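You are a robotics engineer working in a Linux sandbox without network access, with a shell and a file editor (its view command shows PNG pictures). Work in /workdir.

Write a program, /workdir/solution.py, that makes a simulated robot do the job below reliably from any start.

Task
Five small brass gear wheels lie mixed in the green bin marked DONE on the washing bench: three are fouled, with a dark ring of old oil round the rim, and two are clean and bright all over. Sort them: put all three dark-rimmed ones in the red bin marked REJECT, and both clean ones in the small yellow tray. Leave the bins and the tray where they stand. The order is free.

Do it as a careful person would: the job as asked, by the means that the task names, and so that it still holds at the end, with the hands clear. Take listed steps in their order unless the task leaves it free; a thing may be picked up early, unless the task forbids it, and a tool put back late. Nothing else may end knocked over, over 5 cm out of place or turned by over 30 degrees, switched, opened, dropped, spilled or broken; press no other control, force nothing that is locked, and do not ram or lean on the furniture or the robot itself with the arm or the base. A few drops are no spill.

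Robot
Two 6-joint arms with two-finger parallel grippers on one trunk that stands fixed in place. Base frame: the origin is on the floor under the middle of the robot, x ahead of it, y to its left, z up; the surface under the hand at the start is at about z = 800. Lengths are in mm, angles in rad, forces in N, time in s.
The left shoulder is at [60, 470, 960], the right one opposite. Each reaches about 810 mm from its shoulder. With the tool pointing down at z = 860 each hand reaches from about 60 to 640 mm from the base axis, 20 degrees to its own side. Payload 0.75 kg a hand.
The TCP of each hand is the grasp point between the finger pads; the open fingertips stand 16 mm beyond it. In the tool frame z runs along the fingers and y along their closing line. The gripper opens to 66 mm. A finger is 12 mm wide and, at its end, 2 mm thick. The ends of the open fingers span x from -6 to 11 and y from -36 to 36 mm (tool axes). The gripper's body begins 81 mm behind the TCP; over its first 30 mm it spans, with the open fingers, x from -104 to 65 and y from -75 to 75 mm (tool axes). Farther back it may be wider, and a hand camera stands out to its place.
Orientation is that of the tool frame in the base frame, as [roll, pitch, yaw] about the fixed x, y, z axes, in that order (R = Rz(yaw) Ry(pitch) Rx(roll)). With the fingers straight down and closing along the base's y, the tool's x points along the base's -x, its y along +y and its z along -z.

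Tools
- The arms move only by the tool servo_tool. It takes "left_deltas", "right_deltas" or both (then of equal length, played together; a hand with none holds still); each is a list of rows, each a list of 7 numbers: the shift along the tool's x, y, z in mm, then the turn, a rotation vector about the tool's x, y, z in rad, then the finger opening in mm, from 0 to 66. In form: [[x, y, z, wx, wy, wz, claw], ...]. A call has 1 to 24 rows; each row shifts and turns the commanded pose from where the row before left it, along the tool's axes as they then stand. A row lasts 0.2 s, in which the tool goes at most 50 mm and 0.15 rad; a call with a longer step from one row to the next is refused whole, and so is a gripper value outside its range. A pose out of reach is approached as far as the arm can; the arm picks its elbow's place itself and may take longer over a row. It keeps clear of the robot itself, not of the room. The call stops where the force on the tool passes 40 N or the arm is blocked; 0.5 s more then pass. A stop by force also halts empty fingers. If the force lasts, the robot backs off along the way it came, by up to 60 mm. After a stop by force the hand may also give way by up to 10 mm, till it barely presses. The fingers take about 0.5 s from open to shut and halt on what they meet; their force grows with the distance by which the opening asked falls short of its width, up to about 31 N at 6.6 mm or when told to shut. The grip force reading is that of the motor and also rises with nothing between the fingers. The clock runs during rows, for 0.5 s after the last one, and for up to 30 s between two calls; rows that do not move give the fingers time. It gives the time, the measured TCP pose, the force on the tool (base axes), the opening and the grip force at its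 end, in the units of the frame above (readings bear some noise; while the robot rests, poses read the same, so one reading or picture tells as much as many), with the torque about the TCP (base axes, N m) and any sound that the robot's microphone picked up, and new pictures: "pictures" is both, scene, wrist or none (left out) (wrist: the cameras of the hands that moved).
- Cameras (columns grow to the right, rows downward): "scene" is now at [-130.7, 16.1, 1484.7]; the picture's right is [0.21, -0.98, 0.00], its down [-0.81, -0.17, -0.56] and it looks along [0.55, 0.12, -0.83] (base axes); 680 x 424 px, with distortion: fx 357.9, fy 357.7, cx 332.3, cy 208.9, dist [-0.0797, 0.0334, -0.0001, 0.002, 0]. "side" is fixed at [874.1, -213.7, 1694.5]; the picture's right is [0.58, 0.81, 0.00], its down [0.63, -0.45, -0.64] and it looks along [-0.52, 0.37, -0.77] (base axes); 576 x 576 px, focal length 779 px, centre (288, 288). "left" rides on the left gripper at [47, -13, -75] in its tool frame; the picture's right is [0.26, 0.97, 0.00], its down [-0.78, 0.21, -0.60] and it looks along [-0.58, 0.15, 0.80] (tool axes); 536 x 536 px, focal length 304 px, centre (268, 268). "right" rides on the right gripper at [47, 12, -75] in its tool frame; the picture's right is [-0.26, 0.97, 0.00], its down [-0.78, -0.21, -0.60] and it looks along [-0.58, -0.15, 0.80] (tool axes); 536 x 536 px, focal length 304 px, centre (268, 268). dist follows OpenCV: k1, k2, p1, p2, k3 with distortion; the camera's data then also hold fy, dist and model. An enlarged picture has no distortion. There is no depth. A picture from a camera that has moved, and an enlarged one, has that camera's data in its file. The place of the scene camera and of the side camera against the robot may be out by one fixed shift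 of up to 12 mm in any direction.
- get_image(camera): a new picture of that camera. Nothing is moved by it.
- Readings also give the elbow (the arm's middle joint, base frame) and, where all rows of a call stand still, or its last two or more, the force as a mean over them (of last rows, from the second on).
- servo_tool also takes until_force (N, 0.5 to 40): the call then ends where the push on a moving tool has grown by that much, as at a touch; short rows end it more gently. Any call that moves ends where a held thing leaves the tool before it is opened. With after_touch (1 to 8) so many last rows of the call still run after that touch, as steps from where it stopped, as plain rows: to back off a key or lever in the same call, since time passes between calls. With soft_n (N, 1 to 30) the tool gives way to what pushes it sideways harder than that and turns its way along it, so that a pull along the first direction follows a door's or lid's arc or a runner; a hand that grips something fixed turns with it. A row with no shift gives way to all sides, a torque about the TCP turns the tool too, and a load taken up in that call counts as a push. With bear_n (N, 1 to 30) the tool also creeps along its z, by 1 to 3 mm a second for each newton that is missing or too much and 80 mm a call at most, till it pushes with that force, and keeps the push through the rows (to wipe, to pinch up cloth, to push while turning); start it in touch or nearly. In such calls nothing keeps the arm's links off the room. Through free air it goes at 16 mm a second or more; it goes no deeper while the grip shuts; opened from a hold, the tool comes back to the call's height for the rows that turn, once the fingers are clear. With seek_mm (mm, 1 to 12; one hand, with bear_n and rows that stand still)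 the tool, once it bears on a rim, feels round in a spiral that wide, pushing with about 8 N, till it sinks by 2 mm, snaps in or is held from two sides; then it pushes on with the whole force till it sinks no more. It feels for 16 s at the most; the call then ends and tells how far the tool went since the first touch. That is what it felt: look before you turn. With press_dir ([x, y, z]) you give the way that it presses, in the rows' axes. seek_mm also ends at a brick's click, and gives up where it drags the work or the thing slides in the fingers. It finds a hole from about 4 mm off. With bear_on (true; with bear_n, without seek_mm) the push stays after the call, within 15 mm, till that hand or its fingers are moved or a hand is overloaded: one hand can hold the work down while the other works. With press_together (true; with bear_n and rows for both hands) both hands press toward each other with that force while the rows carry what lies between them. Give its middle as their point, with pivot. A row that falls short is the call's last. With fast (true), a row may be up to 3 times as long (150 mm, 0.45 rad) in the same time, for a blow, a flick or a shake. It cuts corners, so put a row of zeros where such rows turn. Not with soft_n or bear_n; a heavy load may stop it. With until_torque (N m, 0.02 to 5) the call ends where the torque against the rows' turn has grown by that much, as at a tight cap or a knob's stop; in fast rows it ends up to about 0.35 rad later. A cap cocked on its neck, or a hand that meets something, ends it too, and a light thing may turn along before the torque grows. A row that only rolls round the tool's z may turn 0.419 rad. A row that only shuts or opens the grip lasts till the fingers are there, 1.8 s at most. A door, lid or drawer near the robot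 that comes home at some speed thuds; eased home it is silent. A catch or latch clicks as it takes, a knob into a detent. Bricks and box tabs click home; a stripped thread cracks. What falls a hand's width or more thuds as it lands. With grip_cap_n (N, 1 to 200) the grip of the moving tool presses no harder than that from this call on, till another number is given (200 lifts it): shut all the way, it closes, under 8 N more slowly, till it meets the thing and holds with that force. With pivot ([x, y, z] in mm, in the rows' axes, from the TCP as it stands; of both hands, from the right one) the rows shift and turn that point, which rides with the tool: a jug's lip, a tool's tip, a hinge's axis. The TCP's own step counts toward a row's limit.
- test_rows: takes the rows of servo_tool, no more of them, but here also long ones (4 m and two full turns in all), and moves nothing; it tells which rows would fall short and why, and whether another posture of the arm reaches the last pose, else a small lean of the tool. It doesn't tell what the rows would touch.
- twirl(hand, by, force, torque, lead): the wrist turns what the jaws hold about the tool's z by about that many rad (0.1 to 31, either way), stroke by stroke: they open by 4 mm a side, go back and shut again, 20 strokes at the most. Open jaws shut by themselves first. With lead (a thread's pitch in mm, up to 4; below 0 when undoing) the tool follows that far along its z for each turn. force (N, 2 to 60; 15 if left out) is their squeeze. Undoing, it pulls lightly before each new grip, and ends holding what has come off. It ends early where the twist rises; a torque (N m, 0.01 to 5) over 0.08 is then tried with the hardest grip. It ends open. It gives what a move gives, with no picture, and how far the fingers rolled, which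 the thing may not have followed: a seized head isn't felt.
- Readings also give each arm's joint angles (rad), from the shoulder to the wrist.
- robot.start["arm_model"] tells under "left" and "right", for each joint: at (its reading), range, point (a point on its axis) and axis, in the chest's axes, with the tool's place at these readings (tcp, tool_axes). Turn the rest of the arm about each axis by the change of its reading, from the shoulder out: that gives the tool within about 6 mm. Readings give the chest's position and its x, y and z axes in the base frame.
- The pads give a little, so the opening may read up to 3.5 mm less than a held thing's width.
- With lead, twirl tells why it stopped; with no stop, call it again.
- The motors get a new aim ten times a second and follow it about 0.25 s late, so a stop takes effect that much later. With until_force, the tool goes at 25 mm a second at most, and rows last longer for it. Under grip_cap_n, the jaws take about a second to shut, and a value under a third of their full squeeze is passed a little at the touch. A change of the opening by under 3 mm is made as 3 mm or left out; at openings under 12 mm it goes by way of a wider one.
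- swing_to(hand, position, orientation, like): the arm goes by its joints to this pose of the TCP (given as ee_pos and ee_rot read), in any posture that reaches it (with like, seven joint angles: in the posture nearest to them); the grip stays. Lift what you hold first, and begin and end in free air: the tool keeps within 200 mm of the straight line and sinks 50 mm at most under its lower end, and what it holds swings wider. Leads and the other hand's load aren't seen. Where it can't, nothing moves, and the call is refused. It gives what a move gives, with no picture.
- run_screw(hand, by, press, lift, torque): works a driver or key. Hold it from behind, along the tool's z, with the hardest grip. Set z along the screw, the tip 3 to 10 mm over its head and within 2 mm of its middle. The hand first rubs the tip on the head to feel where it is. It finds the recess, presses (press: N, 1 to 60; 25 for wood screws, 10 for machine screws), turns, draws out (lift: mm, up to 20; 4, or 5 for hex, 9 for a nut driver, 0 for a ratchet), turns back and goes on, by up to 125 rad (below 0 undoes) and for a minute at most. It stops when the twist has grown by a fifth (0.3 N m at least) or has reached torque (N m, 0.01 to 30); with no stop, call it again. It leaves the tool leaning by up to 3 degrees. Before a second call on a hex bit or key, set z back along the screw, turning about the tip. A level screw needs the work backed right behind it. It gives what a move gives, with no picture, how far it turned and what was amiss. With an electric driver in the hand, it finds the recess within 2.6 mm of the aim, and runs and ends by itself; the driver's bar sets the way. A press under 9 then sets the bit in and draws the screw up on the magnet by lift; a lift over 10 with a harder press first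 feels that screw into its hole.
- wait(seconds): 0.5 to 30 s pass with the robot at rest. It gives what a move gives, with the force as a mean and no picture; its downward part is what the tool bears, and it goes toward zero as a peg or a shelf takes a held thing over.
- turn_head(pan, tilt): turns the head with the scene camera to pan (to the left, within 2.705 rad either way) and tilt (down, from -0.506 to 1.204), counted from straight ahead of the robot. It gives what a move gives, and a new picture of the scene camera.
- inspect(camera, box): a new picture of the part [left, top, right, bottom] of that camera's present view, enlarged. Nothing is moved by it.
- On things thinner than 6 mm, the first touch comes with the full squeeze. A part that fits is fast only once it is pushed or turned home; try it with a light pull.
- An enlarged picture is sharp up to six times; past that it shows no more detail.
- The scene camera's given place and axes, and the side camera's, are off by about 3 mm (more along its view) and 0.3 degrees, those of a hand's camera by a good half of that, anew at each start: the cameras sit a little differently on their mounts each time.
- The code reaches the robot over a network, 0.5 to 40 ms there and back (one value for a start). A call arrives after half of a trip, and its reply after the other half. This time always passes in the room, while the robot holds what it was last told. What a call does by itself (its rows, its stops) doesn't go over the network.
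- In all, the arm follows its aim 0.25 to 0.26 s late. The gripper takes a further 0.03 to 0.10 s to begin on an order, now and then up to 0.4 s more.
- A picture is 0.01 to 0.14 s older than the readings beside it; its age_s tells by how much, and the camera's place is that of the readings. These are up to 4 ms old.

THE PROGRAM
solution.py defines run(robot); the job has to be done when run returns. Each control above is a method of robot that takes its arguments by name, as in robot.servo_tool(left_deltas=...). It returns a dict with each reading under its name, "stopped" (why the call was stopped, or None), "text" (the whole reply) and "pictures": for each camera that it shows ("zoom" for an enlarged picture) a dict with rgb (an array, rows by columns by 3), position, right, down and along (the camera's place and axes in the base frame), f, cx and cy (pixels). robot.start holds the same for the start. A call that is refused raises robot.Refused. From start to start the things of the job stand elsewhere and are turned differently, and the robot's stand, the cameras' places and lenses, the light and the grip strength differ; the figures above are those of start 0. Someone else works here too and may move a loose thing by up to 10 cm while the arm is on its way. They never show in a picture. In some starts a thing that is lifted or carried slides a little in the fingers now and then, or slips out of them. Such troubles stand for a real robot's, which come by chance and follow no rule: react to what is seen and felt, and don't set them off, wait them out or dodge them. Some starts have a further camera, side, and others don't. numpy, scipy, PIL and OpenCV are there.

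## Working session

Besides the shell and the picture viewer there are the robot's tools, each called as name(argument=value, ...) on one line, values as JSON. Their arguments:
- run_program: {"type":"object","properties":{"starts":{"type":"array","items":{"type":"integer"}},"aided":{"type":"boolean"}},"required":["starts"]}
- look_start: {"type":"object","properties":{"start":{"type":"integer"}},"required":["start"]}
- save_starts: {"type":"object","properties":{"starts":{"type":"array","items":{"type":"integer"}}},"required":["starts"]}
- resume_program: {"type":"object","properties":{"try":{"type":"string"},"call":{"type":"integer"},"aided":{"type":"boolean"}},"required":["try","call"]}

Start 0 reads:
t: 0.0
left_ee_pos: [315.6, 275.1, 1149.6]
left_ee_rot: [3.136, -0.007, 3.14]
left_contact_force: [0.2, -0.6, 0.3]
left_torque: [0.02, -0.04, 0.02]
left_gripper_width: 65.9
left_grasp_force: 0.1
left_joint angles: [0.651, -0.079, 0.0, 1.361, 0.0, 1.869, 0.649]
left_elbow: [88.2, 448.0, 1264.1]
right_ee_pos: [288.8, -26.0, 1054.9]
right_ee_rot: [-3.13, -0.007, -3.141]
right_contact_force: [-1.3, -0.9, -0.9]
right_torque: [0.07, -0.06, 0.0]
right_gripper_width: 65.9
right_grasp_force: 0.0
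right_joint angles: [1.094, 0.567, 0.0, 0.754, 0.002, 1.833, 1.093]
right_elbow: [157.0, -281.9, 1181.0]
chest position: [0.0, 0.0, 960.0]
chest axes: [[1.0, 0.0, 0.0], [0.0, 1.0, 0.0], [0.0, 0.0, 1.0]]
head pan, tilt: [0.209, 0.974]
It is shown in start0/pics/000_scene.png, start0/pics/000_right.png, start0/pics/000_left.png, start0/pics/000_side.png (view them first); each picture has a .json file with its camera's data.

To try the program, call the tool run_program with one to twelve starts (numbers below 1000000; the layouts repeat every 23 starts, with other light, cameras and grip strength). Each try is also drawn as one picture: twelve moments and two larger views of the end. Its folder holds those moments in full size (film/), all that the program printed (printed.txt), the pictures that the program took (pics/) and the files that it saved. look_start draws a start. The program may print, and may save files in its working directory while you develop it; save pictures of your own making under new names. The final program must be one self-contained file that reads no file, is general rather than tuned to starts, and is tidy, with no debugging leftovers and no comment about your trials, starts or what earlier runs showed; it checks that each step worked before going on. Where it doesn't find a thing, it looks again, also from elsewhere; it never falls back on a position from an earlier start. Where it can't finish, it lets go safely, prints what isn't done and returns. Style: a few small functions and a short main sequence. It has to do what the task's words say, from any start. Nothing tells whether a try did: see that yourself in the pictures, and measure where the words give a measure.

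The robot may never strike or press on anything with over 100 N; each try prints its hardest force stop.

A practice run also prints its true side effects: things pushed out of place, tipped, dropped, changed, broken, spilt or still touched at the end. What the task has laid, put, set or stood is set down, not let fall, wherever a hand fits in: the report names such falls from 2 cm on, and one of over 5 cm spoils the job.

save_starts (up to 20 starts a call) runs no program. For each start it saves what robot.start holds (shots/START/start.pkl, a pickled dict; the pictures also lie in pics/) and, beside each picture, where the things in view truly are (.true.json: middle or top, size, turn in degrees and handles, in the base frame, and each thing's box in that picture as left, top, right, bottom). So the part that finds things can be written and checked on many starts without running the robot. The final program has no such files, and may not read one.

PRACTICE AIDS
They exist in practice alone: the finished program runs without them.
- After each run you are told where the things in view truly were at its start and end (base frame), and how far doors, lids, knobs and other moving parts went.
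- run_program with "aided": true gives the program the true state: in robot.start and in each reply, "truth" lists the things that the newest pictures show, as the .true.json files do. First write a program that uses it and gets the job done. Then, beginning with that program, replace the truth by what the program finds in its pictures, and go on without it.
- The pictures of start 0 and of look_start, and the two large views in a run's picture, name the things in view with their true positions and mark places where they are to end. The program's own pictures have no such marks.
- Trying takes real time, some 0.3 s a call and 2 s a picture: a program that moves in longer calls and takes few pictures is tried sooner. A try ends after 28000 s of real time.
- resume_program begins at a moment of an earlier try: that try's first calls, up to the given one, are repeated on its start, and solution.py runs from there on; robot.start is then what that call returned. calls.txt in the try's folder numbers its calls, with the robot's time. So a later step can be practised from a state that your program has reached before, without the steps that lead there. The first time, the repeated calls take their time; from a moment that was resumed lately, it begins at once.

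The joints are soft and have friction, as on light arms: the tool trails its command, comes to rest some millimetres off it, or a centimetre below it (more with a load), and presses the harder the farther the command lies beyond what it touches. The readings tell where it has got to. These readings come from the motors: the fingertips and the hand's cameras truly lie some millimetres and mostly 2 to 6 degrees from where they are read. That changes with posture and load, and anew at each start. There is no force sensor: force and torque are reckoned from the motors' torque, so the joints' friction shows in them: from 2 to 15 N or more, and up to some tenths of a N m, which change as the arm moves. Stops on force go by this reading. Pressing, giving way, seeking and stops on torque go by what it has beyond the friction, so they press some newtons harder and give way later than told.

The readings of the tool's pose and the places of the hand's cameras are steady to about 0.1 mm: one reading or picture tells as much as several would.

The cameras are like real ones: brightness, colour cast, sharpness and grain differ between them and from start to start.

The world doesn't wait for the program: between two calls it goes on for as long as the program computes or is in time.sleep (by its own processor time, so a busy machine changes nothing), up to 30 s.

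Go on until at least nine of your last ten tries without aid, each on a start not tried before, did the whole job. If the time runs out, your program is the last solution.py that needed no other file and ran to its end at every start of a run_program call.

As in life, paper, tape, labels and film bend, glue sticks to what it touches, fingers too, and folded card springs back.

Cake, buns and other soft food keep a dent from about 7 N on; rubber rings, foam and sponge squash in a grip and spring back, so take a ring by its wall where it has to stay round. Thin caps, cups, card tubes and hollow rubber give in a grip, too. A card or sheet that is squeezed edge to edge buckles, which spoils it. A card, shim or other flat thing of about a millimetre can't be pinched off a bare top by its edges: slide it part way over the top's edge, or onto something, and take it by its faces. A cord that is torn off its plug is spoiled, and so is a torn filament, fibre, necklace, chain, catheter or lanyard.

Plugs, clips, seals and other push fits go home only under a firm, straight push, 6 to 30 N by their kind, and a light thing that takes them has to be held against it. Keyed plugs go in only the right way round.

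```bash
cd /workdir; ls -laR . | head -50; for f in start0/pics/*.json; do echo $f; cat $f; echo; done; nproc; free -g; python3 -c "import cv2, scipy, numpy; print(cv2.__version__, scipy.__version__, numpy.__version__)"
```

```text
.:
total 16
drwxr-xr-x  4 agent agent 4096 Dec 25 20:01 .
drwxr-xr-x 22 root  root  4096 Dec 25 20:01 ..
drwxr-xr-x  2 agent agent 4096 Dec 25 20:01 pics
drwxr-xr-x  3 agent agent 4096 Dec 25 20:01 start0

./pics:
total 8
drwxr-xr-x 2 agent agent 4096 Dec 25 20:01 .
drwxr-xr-x 4 agent agent 4096 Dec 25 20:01 ..

./start0:
total 12
drwxr-xr-x 3 agent agent 4096 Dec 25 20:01 .
drwxr-xr-x 4 agent agent 4096 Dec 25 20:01 ..
drwxr-xr-x 2 agent agent 4096 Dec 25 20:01 pics

./start0/pics:
total 1672
drwxr-xr-x 2 agent agent   4096 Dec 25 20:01 .
drwxr-xr-x 3 agent agent   4096 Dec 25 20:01 ..
-rw-r--r-- 1 agent agent    196 Jan  1  1970 000_left.json
-rw-r--r-- 1 agent agent 404088 Jan  1  1970 000_left.png
-rw-r--r-- 1 agent agent    195 Jan  1  1970 000_right.json
-rw-r--r-- 1 agent agent 402585 Jan  1  1970 000_right.png
-rw-r--r-- 1 agent agent    274 Jan  1  1970 000_scene.json
-rw-r--r-- 1 agent agent 392107 Jan  1  1970 000_scene.png
-rw-r--r-- 1 agent agent    195 Jan  1  1970 000_side.json
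-rw-r--r-- 1 agent agent 481900 Jan  1  1970 000_side.png
start0/pics/000_left.json
{"position": [269.9, 261.6, 1223.8], "right": [-0.2563, 0.9665, 0.0075], "down": [0.7794, 0.2021, 0.5931], "along": [0.5717, 0.1578, -0.8051], "f": 303.8, "cx": 268.0, "cy": 268.0, "age_s": 0.048}
start0/pics/000_right.json
{"position": [243.3, -13.5, 1130.9], "right": [0.254, 0.9671, -0.0126], "down": [0.7799, -0.1971, 0.594], "along": [0.572, -0.1607, -0.8044], "f": 303.8, "cx": 268.0, "cy": 268.0, "age_s": 0.034}
start0/pics/000_scene.json
{"position": [-130.7, 16.1, 1484.7], "right": [0.2073, -0.9783, 0.0], "down": [-0.8095, -0.1715, -0.5615], "along": [0.5493, 0.1164, -0.8275], "f": 357.9, "cx": 332.3, "cy": 208.9, "fy": 357.7, "dist": [-0.0797, 0.0334, -0.0001, 0.002, 0], "model": "radial", "age_s": 0.034}
start0/pics/000_side.json
{"position": [874.1, -213.7, 1694.5], "right": [0.5849, 0.8111, 0.0], "down": [0.6255, -0.451, -0.6367], "along": [-0.5164, 0.3724, -0.7711], "f": 779.4, "cx": 288.0, "cy": 288.0, "age_s": 0.034}
2
               total        used        free      shared  buff/cache   available
Mem:               3           0           3           0           0           3
Swap:              0           0           0
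4.12.0 1.16.1 2.3.5
```

View /workdir/start0/pics/000_scene.png

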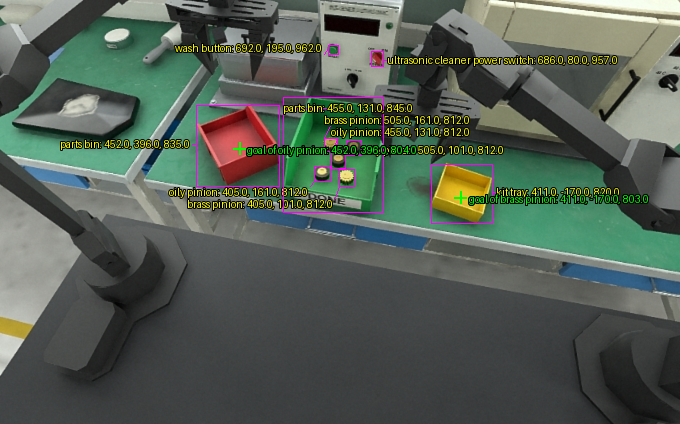

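View /workdir/start0/pics/000_right.png

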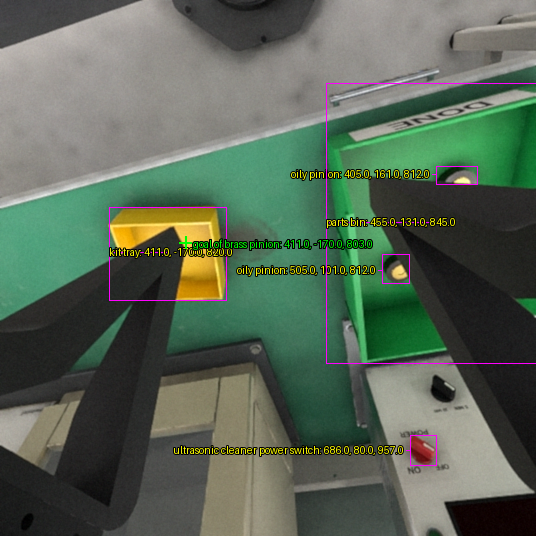

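View /workdir/start0/pics/000_left.png

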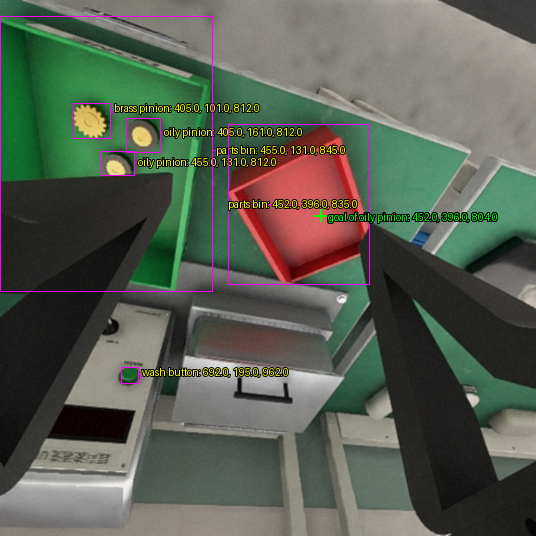

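View /workdir/start0/pics/000_side.png

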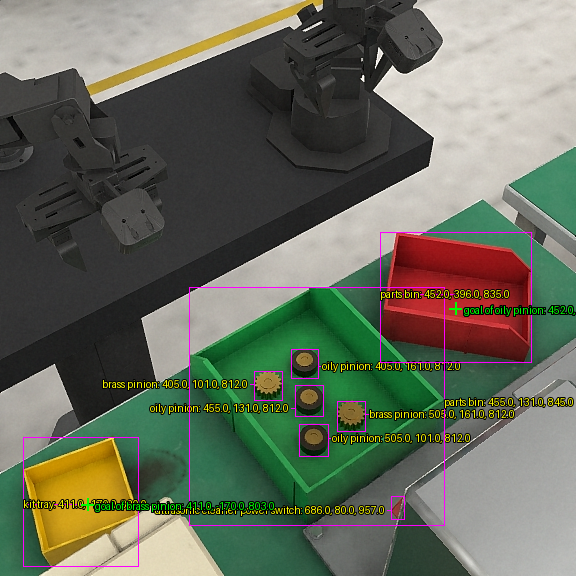

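save_starts(starts=[0,1,2,3,4,5,6,7,8,9,10,11,12,13,14,15,16,17,18,19])

```text
shots/0: start.pkl, pics/000_scene.true.json, pics/000_right.true.json, pics/000_left.true.json, pics/000_side.true.json
shots/1: start.pkl, pics/000_scene.true.json, pics/000_right.true.json, pics/000_left.true.json, pics/000_side.true.json
shots/2: start.pkl, pics/000_scene.true.json, pics/000_right.true.json, pics/000_left.true.json, pics/000_side.true.json
shots/3: start.pkl, pics/000_scene.true.json, pics/000_right.true.json, pics/000_left.true.json, pics/000_side.true.json
shots/4: start.pkl, pics/000_scene.true.json, pics/000_right.true.json, pics/000_left.true.json, pics/000_side.true.json
shots/5: start.pkl, pics/000_scene.true.json, pics/000_right.true.json, pics/000_left.true.json, pics/000_side.true.json
shots/6: start.pkl, pics/000_scene.true.json, pics/000_right.true.json, pics/000_left.true.json, pics/000_side.true.json
shots/7: start.pkl, pics/000_scene.true.json, pics/000_right.true.json, pics/000_left.true.json, pics/000_side.true.json
shots/8: start.pkl, pics/000_scene.true.json, pics/000_right.true.json, pics/000_left.true.json, pics/000_side.true.json
shots/9: start.pkl, pics/000_scene.true.json, pics/000_right.true.json, pics/000_left.true.json, pics/000_side.true.json
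shots/10: start.pkl, pics/000_scene.true.json, pics/000_right.true.json, pics/000_left.true.json, pics/000_side.true.json
shots/11: start.pkl, pics/000_scene.true.json, pics/000_right.true.json, pics/000_left.true.json, pics/000_side.true.json
shots/12: start.pkl, pics/000_scene.true.json, pics/000_right.true.json, pics/000_left.true.json, pics/000_side.true.json
shots/13: start.pkl, pics/000_scene.true.json, pics/000_right.true.json, pics/000_left.true.json, pics/000_side.true.json
shots/14: start.pkl, pics/000_scene.true.json, pics/000_right.true.json, pics/000_left.true.json, pics/000_side.true.json
shots/15: start.pkl, pics/000_scene.true.json, pics/000_right.true.json, pics/000_left.true.json, pics/000_side.true.json
shots/16: start.pkl, pics/000_scene.true.json, pics/000_right.true.json, pics/000_left.true.json, pics/000_side.true.json
shots/17: start.pkl, pics/000_scene.true.json, pics/000_right.true.json, pics/000_left.true.json, pics/000_side.true.json
shots/18: start.pkl, pics/000_scene.true.json, pics/000_right.true.json, pics/000_left.true.json, pics/000_side.true.json
shots/19: start.pkl, pics/000_scene.true.json, pics/000_right.true.json, pics/000_left.true.json, pics/000_side.true.json
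```

save_starts(starts=[20,21,22,23,24,25,26,27,28,29,30,31,32,33,34,35,36,37,38,39])

```text
shots/20: start.pkl, pics/000_scene.true.json, pics/000_right.true.json, pics/000_left.true.json, pics/000_side.true.json
shots/21: start.pkl, pics/000_scene.true.json, pics/000_right.true.json, pics/000_left.true.json, pics/000_side.true.json
shots/22: start.pkl, pics/000_scene.true.json, pics/000_right.true.json, pics/000_left.true.json, pics/000_side.true.json
shots/23: start.pkl, pics/000_scene.true.json, pics/000_right.true.json, pics/000_left.true.json, pics/000_side.true.json
shots/24: start.pkl, pics/000_scene.true.json, pics/000_right.true.json, pics/000_left.true.json, pics/000_side.true.json
shots/25: start.pkl, pics/000_scene.true.json, pics/000_right.true.json, pics/000_left.true.json, pics/000_side.true.json
shots/26: start.pkl, pics/000_scene.true.json, pics/000_right.true.json, pics/000_left.true.json, pics/000_side.true.json
shots/27: start.pkl, pics/000_scene.true.json, pics/000_right.true.json, pics/000_left.true.json, pics/000_side.true.json
shots/28: start.pkl, pics/000_scene.true.json, pics/000_right.true.json, pics/000_left.true.json, pics/000_side.true.json
shots/29: start.pkl, pics/000_scene.true.json, pics/000_right.true.json, pics/000_left.true.json, pics/000_side.true.json
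shots/30: start.pkl, pics/000_scene.true.json, pics/000_right.true.json, pics/000_left.true.json, pics/000_side.true.json
shots/31: start.pkl, pics/000_scene.true.json, pics/000_right.true.json, pics/000_left.true.json, pics/000_side.true.json
shots/32: start.pkl, pics/000_scene.true.json, pics/000_right.true.json, pics/000_left.true.json, pics/000_side.true.json
shots/33: start.pkl, pics/000_scene.true.json, pics/000_right.true.json, pics/000_left.true.json, pics/000_side.true.json
shots/34: start.pkl, pics/000_scene.true.json, pics/000_right.true.json, pics/000_left.true.json, pics/000_side.true.json
shots/35: start.pkl, pics/000_scene.true.json, pics/000_right.true.json, pics/000_left.true.json, pics/000_side.true.json
shots/36: start.pkl, pics/000_scene.true.json, pics/000_right.true.json, pics/000_left.true.json
shots/37: start.pkl, pics/000_scene.true.json, pics/000_right.true.json, pics/000_left.true.json, pics/000_side.true.json
shots/38: start.pkl, pics/000_scene.true.json, pics/000_right.true.json, pics/000_left.true.json, pics/000_side.true.json
shots/39: start.pkl, pics/000_scene.true.json, pics/000_right.true.json, pics/000_left.true.json, pics/000_side.true.json
```

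```bash
cd /workdir; ls shots/0 shots/0/pics; cat shots/0/pics/000_scene.true.json; echo; python3 -c "
import pickle
s=pickle.load(open('shots/0/start.pkl','rb'))
for k,v in s.items():
    if k=='pictures':
        for c,p in v.items(): print(c,{a:(b if a!='rgb' else b.shape) for a,b in p.items()})
    else: print(k,repr(v))
"
```

```text
shots/0:
pics
start.pkl

shots/0/pics:
000_left.json
000_left.png
000_left.true.json
000_right.json
000_right.png
000_right.true.json
000_scene.json
000_scene.png
000_scene.true.json
000_side.json
000_side.png
000_side.true.json
{"time_s": 0.0, "things": [{"name": "oily pinion", "centre": [455.0, 131.0, 812.0], "size": [35.0, 35.0, 16.0], "yaw": 90.0, "tilt": 0, "foot_top_z": [804.0, 820.0], "box": [331, 152, 345, 168]}, {"name": "inspection reject bin", "top": [452.0, 396.0, 804.0], "size": [124.0, 184.0], "yaw": 132.0}, {"name": "oily pinion", "centre": [405.0, 161.0, 812.0], "size": [35.0, 35.0, 16.0], "yaw": 90.0, "tilt": 0, "foot_top_z": [804.0, 820.0], "box": [314, 166, 330, 181]}, {"name": "oily pinion", "centre": [505.0, 101.0, 812.0], "size": [35.0, 35.0, 16.0], "yaw": 90.0, "tilt": 0, "foot_top_z": [804.0, 820.0], "box": [346, 140, 361, 155]}, {"name": "brass pinion", "centre": [405.0, 101.0, 812.0], "size": [35.0, 35.0, 16.0], "yaw": 90.0, "tilt": 0, "foot_top_z": [804.0, 820.0], "box": [339, 169, 354, 186]}, {"name": "first kit tray", "top": [411.0, -170.0, 803.0], "size": [90.0, 90.0], "yaw": -11.0}, {"name": "brass pinion", "centre": [505.0, 161.0, 812.0], "size": [35.0, 35.0, 16.0], "yaw": 90.0, "tilt": 0, "foot_top_z": [804.0, 820.0], "box": [324, 138, 337, 151]}, {"name": "kit tray", "centre": [411.0, -170.0, 820.0], "size": [110.0, 110.0, 40.0], "yaw": -13.0, "tilt": 0, "foot_top_z": [800.0, 840.0], "box": [431, 164,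 492, 223]}, {"name": "parts bin", "centre": [455.0, 131.0, 845.0], "size": [200.0, 260.0, 90.0], "yaw": -90.0, "tilt": 0, "foot_top_z": [800.0, 890.0], "box": [283, 97, 383, 212]}, {"name": "parts bin", "centre": [452.0, 396.0, 835.0], "size": [140.0, 200.0, 70.0], "yaw": 132.0, "tilt": 0, "foot_top_z": [800.0, 870.0], "box": [196, 105, 279, 186]}, {"name": "ultrasonic cleaner power switch", "centre": [686.0, 80.0, 957.0], "handles": [[678.0, 80.0, 957.0]], "moves": "turns", "axis": [1.0, 0.0, 0.0], "pivot": [698.0, 80.0, 957.0], "now": 0.0, "shut_open": [0.0, 90.0], "box": [371, 51, 383, 66]}, {"name": "wash button", "centre": [692.0, 195.0, 962.0], "handles": [[687.0, 195.0, 962.0]], "moves": "slides", "axis": [1.0, 0.0, 0.0], "now": -0.0, "shut_open": [0.0, 4.0], "box": [328, 45, 338, 54]}]}
stopped None
text 't: 0.0\nleft_ee_pos: [315.6, 275.1, 1149.6]\nleft_ee_rot: [3.136, -0.007, 3.14]\nleft_contact_force: [0.2, -0.6, 0.3]\nleft_torque: [0.02, -0.04, 0.02]\nleft_gripper_width: 65.9\nleft_grasp_force: 0.1\nleft_joint angles: [0.651, -0.079, 0.0, 1.361, 0.0, 1.869, 0.649]\nleft_elbow: [88.2, 448.0, 1264.1]\nright_ee_pos: [288.8, -26.0, 1054.9]\nright_ee_rot: [-3.13, -0.007, -3.141]\nright_contact_force: [-1.3, -0.9, -0.9]\nright_torque: [0.07, -0.06, 0.0]\nright_gripper_width: 65.9\nright_grasp_force: 0.0\nright_joint angles: [1.094, 0.567, 0.0, 0.754, 0.002, 1.833, 1.093]\nright_elbow: [157.0, -281.9, 1181.0]\nchest position: [0.0, 0.0, 960.0]\nchest axes: [[1.0, 0.0, 0.0], [0.0, 1.0, 0.0], [0.0, 0.0, 1.0]]\nhead pan, tilt: [0.209, 0.974]'
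t 0.0
left_ee_pos [315.6, 275.1, 1149.6]
left_ee_rot [3.136, -0.007, 3.14]
left_contact_force [0.2, -0.6, 0.3]
left_torque [0.02, -0.04, 0.02]
left_gripper_width 65.9
left_grasp_force 0.1
left_joint angles [0.651, -0.079, 0.0, 1.361, 0.0, 1.869, 0.649]
left_elbow [88.2, 448.0, 1264.1]
right_ee_pos [288.8, -26.0, 1054.9]
right_ee_rot [-3.13, -0.007, -3.141]
right_contact_force [-1.3, -0.9, -0.9]
right_torque [0.07, -0.06, 0.0]
right_gripper_width 65.9
right_grasp_force 0.0
right_joint angles [1.094, 0.567, 0.0, 0.754, 0.002, 1.833, 1.093]
right_elbow [157.0, -281.9, 1181.0]
chest position [0.0, 0.0, 960.0]
chest axes [[1.0, 0.0, 0.0], [0.0, 1.0, 0.0], [0.0, 0.0, 1.0]]
head pan, tilt [0.209, 0.974]
scene {'position': array([-130.7,   16.1, 1484.7]), 'right': array([ 0.2073, -0.9783,  0.    ]), 'down': array([-0.8095, -0.1715, -0.5615]), 'along': array([ 0.5493,  0.1164, -0.8275]), 'f': 357.9, 'cx': 332.3, 'cy': 208.9, 'fy': 357.7, 'dist': array([-0.0797,  0.0334, -0.0001,  0.002 ,  0.    ]), 'model': 'radial', 'age_s': 0.034, 'rgb': (424, 680, 3)}
right {'position': array([ 243.3,  -13.5, 1130.9]), 'right': array([ 0.254 ,  0.9671, -0.0126]), 'down': array([ 0.7799, -0.1971,  0.594 ]), 'along': array([ 0.572 , -0.1607, -0.8044]), 'f': 303.8, 'cx': 268.0, 'cy': 268.0, 'age_s': 0.034, 'rgb': (536, 536, 3)}
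left {'position': array([ 269.9,  261.6, 1223.8]), 'right': array([-0.2563,  0.9665,  0.0075]), 'down': array([0.7794, 0.2021, 0.5931]), 'along': array([ 0.5717,  0.1578, -0.8051]), 'f': 303.8, 'cx': 268.0, 'cy': 268.0, 'age_s': 0.048, 'rgb': (536, 536, 3)}
side {'position': array([ 874.1, -213.7, 1694.5]), 'right': array([0.5849, 0.8111, 0.    ]), 'down': array([ 0.6255, -0.451 , -0.6367]), 'along': array([-0.5164,  0.3724, -0.7711]), 'f': 779.4, 'cx': 288.0, 'cy': 288.0, 'age_s': 0.034, 'rgb': (576, 576, 3)}
arm_model {'left': {'at': [0.65118, -0.07924, 0.0, 1.36083, 0.00017, 1.86907, 0.64944], 'range': [[-3.05433, 3.05433], [-1.81514, 1.22173], [0.0, 0.0], [0.03491, 3.10669], [-3.05433, 3.05433], [-1.8326, 2.19911], [-3.05433, 3.05433]], 'point': [[60.0, 470.0, -48.0], [60.0, 470.0, 0.0], [60.0, 470.0, 0.0], [88.3, 448.4, 303.8], [240.8, 332.2, 360.8], [317.0, 274.1, 389.3], [316.2, 274.7, 284.6]], 'axis': [[0.0, 0.0, -1.0], [0.6062, 0.7953, 0.0], [0.0, 0.0, 0.0], [0.6062, 0.7953, 0.0], [-0.7623, 0.581, -0.2852], [0.6062, 0.7953, -0.0002], [0.0072, -0.0053, 1.0]], 'slides': [False, False, False, False, False, False, False], 'tcp': [315.6, 275.2, 189.6], 'tool_axes': [[-1.0, 0.0011, 0.0064], [0.0011, 1.0, 0.0053], [-0.0064, 0.0053, -1.0]]}, 'right': {'at': [1.0945, 0.56793, 0.0, 0.75433, 0.0014, 1.83329, 1.09327], 'range': [[-3.05433, 3.05433], [-1.81514, 1.22173], [0.0, 0.0], [0.03491, 3.10669], [-3.05433, 3.05433], [-1.8326, 2.19911], [-3.05433, 3.05433]], 'point': [[60.0, -470.0, -48.1], [60.0, -470.0, 0.0], [60.0, -470.0, 0.0], [157.0, -282.0, 220.9], [245.9, -109.7, 270.1], [290.3, -23.6, 294.7], [289.5, -24.8, 189.9]], 'axis': [[0.0, 0.0, 1.0], [-0.8887, 0.4585, 0.0], [0.0, 0.0, 0.0], [-0.8887, 0.4585, 0.0], [0.4444, 0.8614, 0.246], [-0.8888, 0.4582, 0.0013], [-0.0076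, -0.0119, -0.9999]], 'slides': [False, False, False, False, False, False, False], 'tcp': [288.9, -25.9, 94.9], 'tool_axes': [[-1.0, -0.0008, 0.0068], [-0.0008, 0.9999, -0.0119], [-0.0068, -0.0119, -0.9999]]}}
```

```bash
cd /workdir; cat > summ.py <<'E'
import json,pickle,glob,numpy as np
for s in range(40):
    th={}
    for f in glob.glob(f'shots/{s}/pics/*.true.json'):
        for t in json.load(open(f))['things']:
            th[(t['name'],tuple(t.get('centre',t.get('top'))))]=t
    st=pickle.load(open(f'shots/{s}/start.pkl','rb'))
    print('==',s,list(st['pictures']),st['left_ee_pos'],st['right_ee_pos'],st['head pan, tilt'], st['pictures']['scene']['position'],st['pictures']['scene']['f'],st['pictures']['left']['f'], st['chest position'])
    for k in sorted(th):
        t=th[k]
        if 'top' in t: continue
        print('    ',k[0],k[1],t.get('size'),t.get('yaw'),t.get('tilt'))
E
python3 summ.py | head -330
```

```text
== 0 ['scene', 'right', 'left', 'side'] [315.6, 275.1, 1149.6] [288.8, -26.0, 1054.9] [0.209, 0.974] [-130.7   16.1 1484.7] 357.9 303.8 [0.0, 0.0, 960.0]
     brass pinion (405.0, 101.0, 812.0) [35.0, 35.0, 16.0] 90.0 0
     brass pinion (505.0, 161.0, 812.0) [35.0, 35.0, 16.0] 90.0 0
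     kit tray (411.0, -170.0, 820.0) [110.0, 110.0, 40.0] -13.0 0
     oily pinion (405.0, 161.0, 812.0) [35.0, 35.0, 16.0] 90.0 0
     oily pinion (455.0, 131.0, 812.0) [35.0, 35.0, 16.0] 90.0 0
     oily pinion (505.0, 101.0, 812.0) [35.0, 35.0, 16.0] 90.0 0
     parts bin (452.0, 396.0, 835.0) [140.0, 200.0, 70.0] 132.0 0
     parts bin (455.0, 131.0, 845.0) [200.0, 260.0, 90.0] -90.0 0
     ultrasonic cleaner power switch (686.0, 80.0, 957.0) None None None
     wash button (692.0, 195.0, 962.0) None None None
== 1 ['scene', 'right', 'left', 'side'] [286.0, 48.9, 1055.1] [303.1, -183.4, 1128.3] [-0.281, 0.925] [-128.8  -22.5 1488.6] 339.9 303.8 [-0.0, 0.1, 959.9]
     brass pinion (405.0, -118.0, 812.0) [35.0, 35.0, 16.0] 90.0 0
     brass pinion (505.0, -58.0, 812.0) [35.0, 35.0, 16.0] 90.0 0
     drying cabinet door (628.0, -311.0, 1000.0) None None None
     kit tray (504.0, -319.0, 820.0) [110.0, 110.0, 40.0] 105.0 0
     oily pinion (405.0, -58.0, 812.0) [35.0, 35.0, 16.0] 90.0 0
     oily pinion (455.0, -88.0, 812.0) [35.0, 35.0, 16.0] 90.0 0
     oily pinion (505.0, -118.0, 812.0) [35.0, 35.0, 16.0] 90.0 0
     parts bin (373.0, 166.0, 835.0) [140.0, 200.0, 70.0] -14.0 0
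     parts bin (455.0, -88.0, 845.0) [200.0, 260.0, 90.0] -90.0 0
     ultrasonic cleaner power switch (686.0, 80.0, 957.0) None None None
     wash button (692.0, 195.0, 962.0) None None None
     wash time dial (686.0, 140.0, 882.0) None None None
     washing bench first drawer (498.0, 120.0, 676.0) None None None
== 2 ['scene', 'right', 'left', 'side'] [408.5, 303.1, 1056.5] [289.5, -14.6, 1054.0] [0.267, 0.764] [-119.3   23.9 1502.5] 308.2 303.8 [0.0, -0.1, 960.2]
     brass pinion (455.0, 108.0, 812.0) [35.0, 35.0, 16.0] 90.0 0
     brass pinion (555.0, 168.0, 812.0) [35.0, 35.0, 16.0] 90.0 0
     cleaner lid (787.0, 390.0, 953.0) None None None
     kit tray (581.0, -70.0, 820.0) [110.0, 110.0, 40.0] -114.0 0
     oily pinion (455.0, 168.0, 812.0) [35.0, 35.0, 16.0] 90.0 0
     oily pinion (505.0, 138.0, 812.0) [35.0, 35.0, 16.0] 90.0 0
     oily pinion (555.0, 108.0, 812.0) [35.0, 35.0, 16.0] 90.0 0
     parts bin (453.0, 355.0, 835.0) [140.0, 200.0, 70.0] -111.0 0
     parts bin (505.0, 138.0, 845.0) [200.0, 260.0, 90.0] -90.0 0
     ultrasonic cleaner power switch (736.0, 80.0, 957.0) None None None
     wash button (742.0, 195.0, 962.0) None None None
     wash time dial (736.0, 140.0, 882.0) None None None
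     washing bench first drawer (548.0, 120.0, 676.0) None None None
== 3 ['scene', 'right', 'left', 'side'] [286.9, 208.6, 1113.7] [287.6, -37.7, 1054.8] [0.148, 0.761] [-116.9   13.5 1502.7] 288.8 303.8 [-0.2, -0.2, 960.0]
     brass pinion (455.0, 111.0, 812.0) [35.0, 35.0, 16.0] 90.0 0
     brass pinion (555.0, 171.0, 812.0) [35.0, 35.0, 16.0] 90.0 0
     kit tray (446.0, -131.0, 820.0) [110.0, 110.0, 40.0] 154.0 0
     oily pinion (455.0, 171.0, 812.0) [35.0, 35.0, 16.0] 90.0 0
     oily pinion (505.0, 141.0, 812.0) [35.0, 35.0, 16.0] 90.0 0
     oily pinion (555.0, 111.0, 812.0) [35.0, 35.0, 16.0] 90.0 0
     parts bin (505.0, 141.0, 845.0) [200.0, 260.0, 90.0] -90.0 0
     parts bin (506.0, 451.0, 835.0) [140.0, 200.0, 70.0] 75.0 0
== 4 ['scene', 'right', 'left', 'side'] [288.8, 27.8, 1054.7] [392.3, -374.4, 1108.3] [-0.161, 0.929] [-126.9  -13.  1488.3] 290.7 303.8 [-0.0, 0.1, 960.0]
     brass pinion (405.0, -193.0, 812.0) [35.0, 35.0, 16.0] 90.0 0
     brass pinion (505.0, -133.0, 812.0) [35.0, 35.0, 16.0] 90.0 0
     drying cabinet door (628.0, -261.0, 1000.0) None None None
     drying heat dial (636.0, -505.0, 1025.0) None None None
     kit tray (436.0, -356.0, 820.0) [110.0, 110.0, 40.0] 100.0 0
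     oily pinion (405.0, -133.0, 812.0) [35.0, 35.0, 16.0] 90.0 0
     oily pinion (455.0, -163.0, 812.0) [35.0, 35.0, 16.0] 90.0 0
     oily pinion (505.0, -193.0, 812.0) [35.0, 35.0, 16.0] 90.0 0
     parts bin (406.0, 41.0, 835.0) [140.0, 200.0, 70.0] 92.0 0
     parts bin (455.0, -163.0, 845.0) [200.0, 260.0, 90.0] -90.0 0
     ultrasonic cleaner power switch (686.0, 130.0, 957.0) None None None
== 5 ['scene', 'right', 'left', 'side'] [360.2, 376.7, 1088.4] [288.9, -26.3, 1055.3] [-0.012, 0.86] [-1.2150e+02 -1.0000e+00  1.4941e+03] 297.4 303.8 [0.1, 0.0, 959.9]
     brass pinion (455.0, 153.0, 812.0) [35.0, 35.0, 16.0] 90.0 0
     brass pinion (555.0, 213.0, 812.0) [35.0, 35.0, 16.0] 90.0 0
     kit tray (445.0, -77.0, 820.0) [110.0, 110.0, 40.0] -147.0 0
     oily pinion (455.0, 213.0, 812.0) [35.0, 35.0, 16.0] 90.0 0
     oily pinion (505.0, 183.0, 812.0) [35.0, 35.0, 16.0] 90.0 0
     oily pinion (555.0, 153.0, 812.0) [35.0, 35.0, 16.0] 90.0 0
     parts bin (498.0, 429.0, 835.0) [140.0, 200.0, 70.0] -6.0 0
     parts bin (505.0, 183.0, 845.0) [200.0, 260.0, 90.0] -90.0 0
     wash button (742.0, 245.0, 962.0) None None NoneTraceback (most recent call last):
  File "/workdir/summ.py", line 8, in <module>
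    print('==',s,list(st['pictures']),st['left_ee_pos'],st['right_ee_pos'],st['head pan, tilt'], st['pictures']['scene']['position'],st['pictures']['scene']['f'],st['pictures']['left']['f'], st['chest position'])
                                                                           ~~^^^^^^^^^^^^^^^^^^
KeyError: 'head pan, tilt'
```

```bash
cd /workdir; python3 -c "
from PIL import Image
for name,rng in (('a',range(0,12)),('b',range(12,24))):
    W=Image.new('RGB',(680*3,424*4))
    for i,s in enumerate(rng):
        W.paste(Image.open(f'shots/{s}/pics/000_scene.png'),((i%3)*680,(i//3)*424))
    W.save(f'pics/m_{name}.png')
"
```

```text
(no output)
```

```bash
cd /workdir; cat > summ.py <<'E'
import json,pickle,glob,numpy as np
def things(s):
    th={}
    for f in glob.glob(f'shots/{s}/pics/*.true.json'):
        for t in json.load(open(f))['things']:
            th[(t['name'],tuple(t.get('centre',t.get('top'))))]=t
    return th
if __name__=='__main__':
  for s in range(40):
    th=things(s)
    st=pickle.load(open(f'shots/{s}/start.pkl','rb'))
    o=[]
    for k in sorted(th):
        t=th[k]
        if 'top' in t: continue
        if k[0] in('parts bin','kit tray'): o.append(f"{ {110:'Y',140:'R',200:'G'}[int(t['size'][0])]}{[int(v) for v in k[1]]}@{t['yaw']:.0f}")
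    g=[(k[0][0],int(k[1][0]),int(k[1][1])) for k in sorted(th) if 'pinion' in k[0]]
    print(s,'side' in st['pictures'],st.get('head pan, tilt'), np.round(st['pictures']['scene']['position']),st['pictures']['scene']['f'],st['pictures']['scene']['rgb'].shape,sorted(o),len(g))
E
python3 summ.py; python3 -c "
import pickle
print(pickle.load(open('shots/6/start.pkl','rb'))['text'])"
```

```text
0 True [0.209, 0.974] [-131.   16. 1485.] 357.9 (424, 680, 3) ['G[455, 131, 845]@-90', 'R[452, 396, 835]@132', 'Y[411, -170, 820]@-13'] 5
1 True [-0.281, 0.925] [-129.  -22. 1489.] 339.9 (424, 680, 3) ['G[455, -88, 845]@-90', 'R[373, 166, 835]@-14', 'Y[504, -319, 820]@105'] 5
2 True [0.267, 0.764] [-119.   24. 1502.] 308.2 (424, 680, 3) ['G[505, 138, 845]@-90', 'R[453, 355, 835]@-111', 'Y[581, -70, 820]@-114'] 5
3 True [0.148, 0.761] [-117.   14. 1503.] 288.8 (424, 680, 3) ['G[505, 141, 845]@-90', 'R[506, 451, 835]@75', 'Y[446, -131, 820]@154'] 5
4 True [-0.161, 0.929] [-127.  -13. 1488.] 290.7 (424, 680, 3) ['G[455, -163, 845]@-90', 'R[406, 41, 835]@92', 'Y[436, -356, 820]@100'] 5
5 True [-0.012, 0.86] [-1.220e+02 -1.000e+00  1.494e+03] 297.4 (424, 680, 3) ['G[505, 183, 845]@-90', 'R[498, 429, 835]@-6', 'Y[445, -77, 820]@-147'] 5
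6 True None [ 602.  791. 2067.] 528.5 (424, 680, 3) ['G[455, 161, 845]@-90', 'R[414, 443, 835]@-175', 'Y[440, -68, 820]@161'] 5
7 True [-0.335, 0.771] [-122.  -30. 1502.] 371.9 (424, 680, 3) ['G[505, -197, 845]@-90', 'R[465, 46, 835]@43', 'Y[461, -426, 820]@-122'] 5
8 True [0.398, 0.82] [-126.   34. 1498.] 349.1 (424, 680, 3) ['G[455, 116, 845]@-90', 'R[480, 379, 835]@6', 'Y[368, -100, 820]@100'] 5
9 True [0.134, 0.979] [-130.   10. 1484.] 332.5 (424, 680, 3) ['G[405, 160, 845]@-90', 'R[374, 448, 835]@154', 'Y[420, -47, 820]@179'] 5
10 True [-0.18, 1.021] [-134.  -13. 1481.] 311.9 (424, 680, 3) ['G[505, 11, 845]@-90', 'R[435, 243, 835]@83', 'Y[475, -227, 820]@43'] 5
11 True [0.061, 0.977] [-129.    5. 1484.] 302.9 (424, 680, 3) ['G[405, 91, 845]@-90', 'R[434, 398, 835]@-7', 'Y[466, -147, 820]@-163'] 5
12 True [0.429, 1.026] [-140.   31. 1481.] 314.8 (424, 680, 3) ['G[455, 154, 845]@-90', 'R[411, 397, 835]@113', 'Y[364, -48, 820]@65'] 5
13 True [-0.305, 0.815] [-123.  -26. 1498.] 284.4 (424, 680, 3) ['G[505, -64, 845]@-90', 'R[460, 202, 835]@-15', 'Y[525, -343, 820]@154'] 5
14 True [0.232, 0.75] [-118.   21. 1504.] 351.2 (424, 680, 3) ['G[455, 163, 845]@-90', 'R[475, 436, 835]@-153'] 5
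15 True [-0.154, 0.784] [-118.  -14. 1501.] 321.6 (424, 680, 3) ['G[455, -151, 845]@-90', 'R[399, 107, 835]@129', 'Y[449, -411, 820]@105'] 5
16 True [0.045, 0.67] [-112.    4. 1511.] 273.9 (424, 680, 3) ['G[455, -214, 845]@-90', 'Y[502, -508, 820]@178'] 5
17 True None [ 763.  133. 2061.] 528.5 (424, 680, 3) ['G[455, -218, 845]@-90', 'R[431, 55, 835]@-164', 'Y[516, -458, 820]@111'] 5
18 True [0.065, 0.864] [-122.    6. 1494.] 295.3 (424, 680, 3) ['G[505, -102, 845]@-90', 'R[430, 150, 835]@-180', 'Y[516, -381, 820]@144'] 5
19 True [-0.48, 0.941] [-136.  -37. 1487.] 359.7 (424, 680, 3) ['G[405, -201, 845]@-90', 'R[396, 15, 835]@99', 'Y[472, -487, 820]@-167'] 5
20 True [0.386, 0.78] [-124.   34. 1501.] 366.8 (424, 680, 3) ['G[455, 62, 845]@-90', 'R[470, 293, 835]@72', 'Y[420, -158, 820]@179'] 5
21 True [-0.276, 0.986] [-133.  -21. 1484.] 378.2 (424, 680, 3) ['G[405, -88, 845]@-90', 'R[373, 165, 835]@-85', 'Y[446, -269, 820]@-105'] 5
22 True [0.393, 0.733] [-122.   36. 1505.] 303.0 (424, 680, 3) ['G[455, 129, 845]@-90', 'R[400, 361, 835]@-87', 'Y[557, -57, 820]@112'] 5
23 True [0.476, 0.942] [-136.   37. 1487.] 274.6 (424, 680, 3) ['G[455, 131, 845]@-90', 'R[452, 396, 835]@132', 'Y[411, -170, 820]@-12'] 5
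24 True None [ 871.  553. 1589.] 528.5 (424, 680, 3) ['G[455, -88, 845]@-90', 'R[373, 166, 835]@-14', 'Y[504, -319, 820]@105'] 5
25 True [0.504, 0.792] [-129.   43. 1500.] 312.6 (424, 680, 3) ['G[505, 138, 845]@-90', 'R[453, 355, 835]@-111', 'Y[581, -70, 820]@-114'] 5
26 True [0.445, 0.922] [-133.   35. 1489.] 282.4 (424, 680, 3) ['G[505, 141, 845]@-90', 'R[506, 451, 835]@75', 'Y[446, -131, 820]@154'] 5
27 True [0.037, 0.935] [-126.    3. 1488.] 288.4 (424, 680, 3) ['G[455, -163, 845]@-90', 'R[406, 41, 835]@92', 'Y[436, -356, 820]@100'] 5
28 True [0.042, 0.813] [-119.    4. 1498.] 290.4 (424, 680, 3) ['G[505, 183, 845]@-90', 'R[498, 429, 835]@-6', 'Y[445, -77, 820]@-147'] 5
29 True [0.517, 0.789] [-129.   44. 1500.] 304.7 (424, 680, 3) ['G[455, 161, 845]@-90', 'R[414, 443, 835]@-175', 'Y[440, -68, 820]@161'] 5
30 True [-0.22, 0.749] [-118.  -20. 1504.] 306.7 (424, 680, 3) ['G[505, -197, 845]@-90', 'Y[461, -426, 820]@-122'] 5
31 True [0.511, 0.784] [-129.   44. 1501.] 271.5 (424, 680, 3) ['G[455, 116, 845]@-90', 'R[480, 379, 835]@6', 'Y[368, -100, 820]@100'] 5
32 True [0.361, 1.012] [-137.   27. 1482.] 312.2 (424, 680, 3) ['G[405, 160, 845]@-90', 'R[374, 448, 835]@154', 'Y[420, -47, 820]@179'] 5
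33 True [-0.197, 1.007] [-133.  -15. 1482.] 348.0 (424, 680, 3) ['G[505, 11, 845]@-90', 'R[435, 243, 835]@83', 'Y[475, -227, 820]@43'] 5
34 True [0.478, 1.011] [-140.   35. 1482.] 271.7 (424, 680, 3) ['G[405, 91, 845]@-90', 'R[434, 398, 835]@-7', 'Y[466, -147, 820]@-163'] 5
35 True [0.349, 0.836] [-125.   30. 1496.] 375.1 (424, 680, 3) ['G[455, 154, 845]@-90', 'R[411, 397, 835]@113', 'Y[364, -48, 820]@65'] 5
36 False [0.126, 0.754] [-116.   12. 1503.] 287.1 (424, 680, 3) ['G[505, -64, 845]@-90', 'R[460, 202, 835]@-15', 'Y[525, -343, 820]@154'] 5
37 True [0.443, 0.745] [-124.   39. 1504.] 288.1 (424, 680, 3) ['G[455, 163, 845]@-90', 'R[475, 436, 835]@-153', 'Y[363, -49, 820]@124'] 5
38 True None [ 721.  -42. 2054.] 528.5 (424, 680, 3) ['G[455, -151, 845]@-90', 'R[399, 107, 835]@129', 'Y[449, -411, 820]@105'] 5
39 True [-0.468, 0.798] [-128.  -40. 1500.] 321.4 (424, 680, 3) ['G[455, -214, 845]@-90', 'R[399, 73, 835]@44', 'Y[502, -508, 820]@178'] 5
t: 0.0
left_ee_pos: [328.4, 317.7, 1115.0]
left_ee_rot: [3.138, -0.003, -3.142]
left_contact_force: [0.4, -0.3, -0.3]
left_torque: [-0.02, 0.03, 0.0]
left_gripper_width: 66.0
left_grasp_force: 0.0
left_joint angles: [0.517, -0.152, 0.0, 1.557, 0.0, 1.742, 0.515]
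left_elbow: [72.0, 462.9, 1266.0]
right_ee_pos: [287.9, -31.8, 1054.5]
right_ee_rot: [-3.128, -0.007, -3.14]
right_contact_force: [-0.1, 1.2, -0.1]
right_torque: [0.05, 0.0, -0.02]
right_gripper_width: 66.0
right_grasp_force: 0.1
right_joint angles: [1.091, 0.538, 0.0, 0.808, 0.0, 1.812, 1.089]
right_elbow: [154.0, -288.0, 1186.9]
chest position: [0.0, 0.0, 959.9]
chest axes: [[1.0, 0.0, 0.0], [0.0, 1.0, 0.0], [0.0, 0.0, 1.0]]
```

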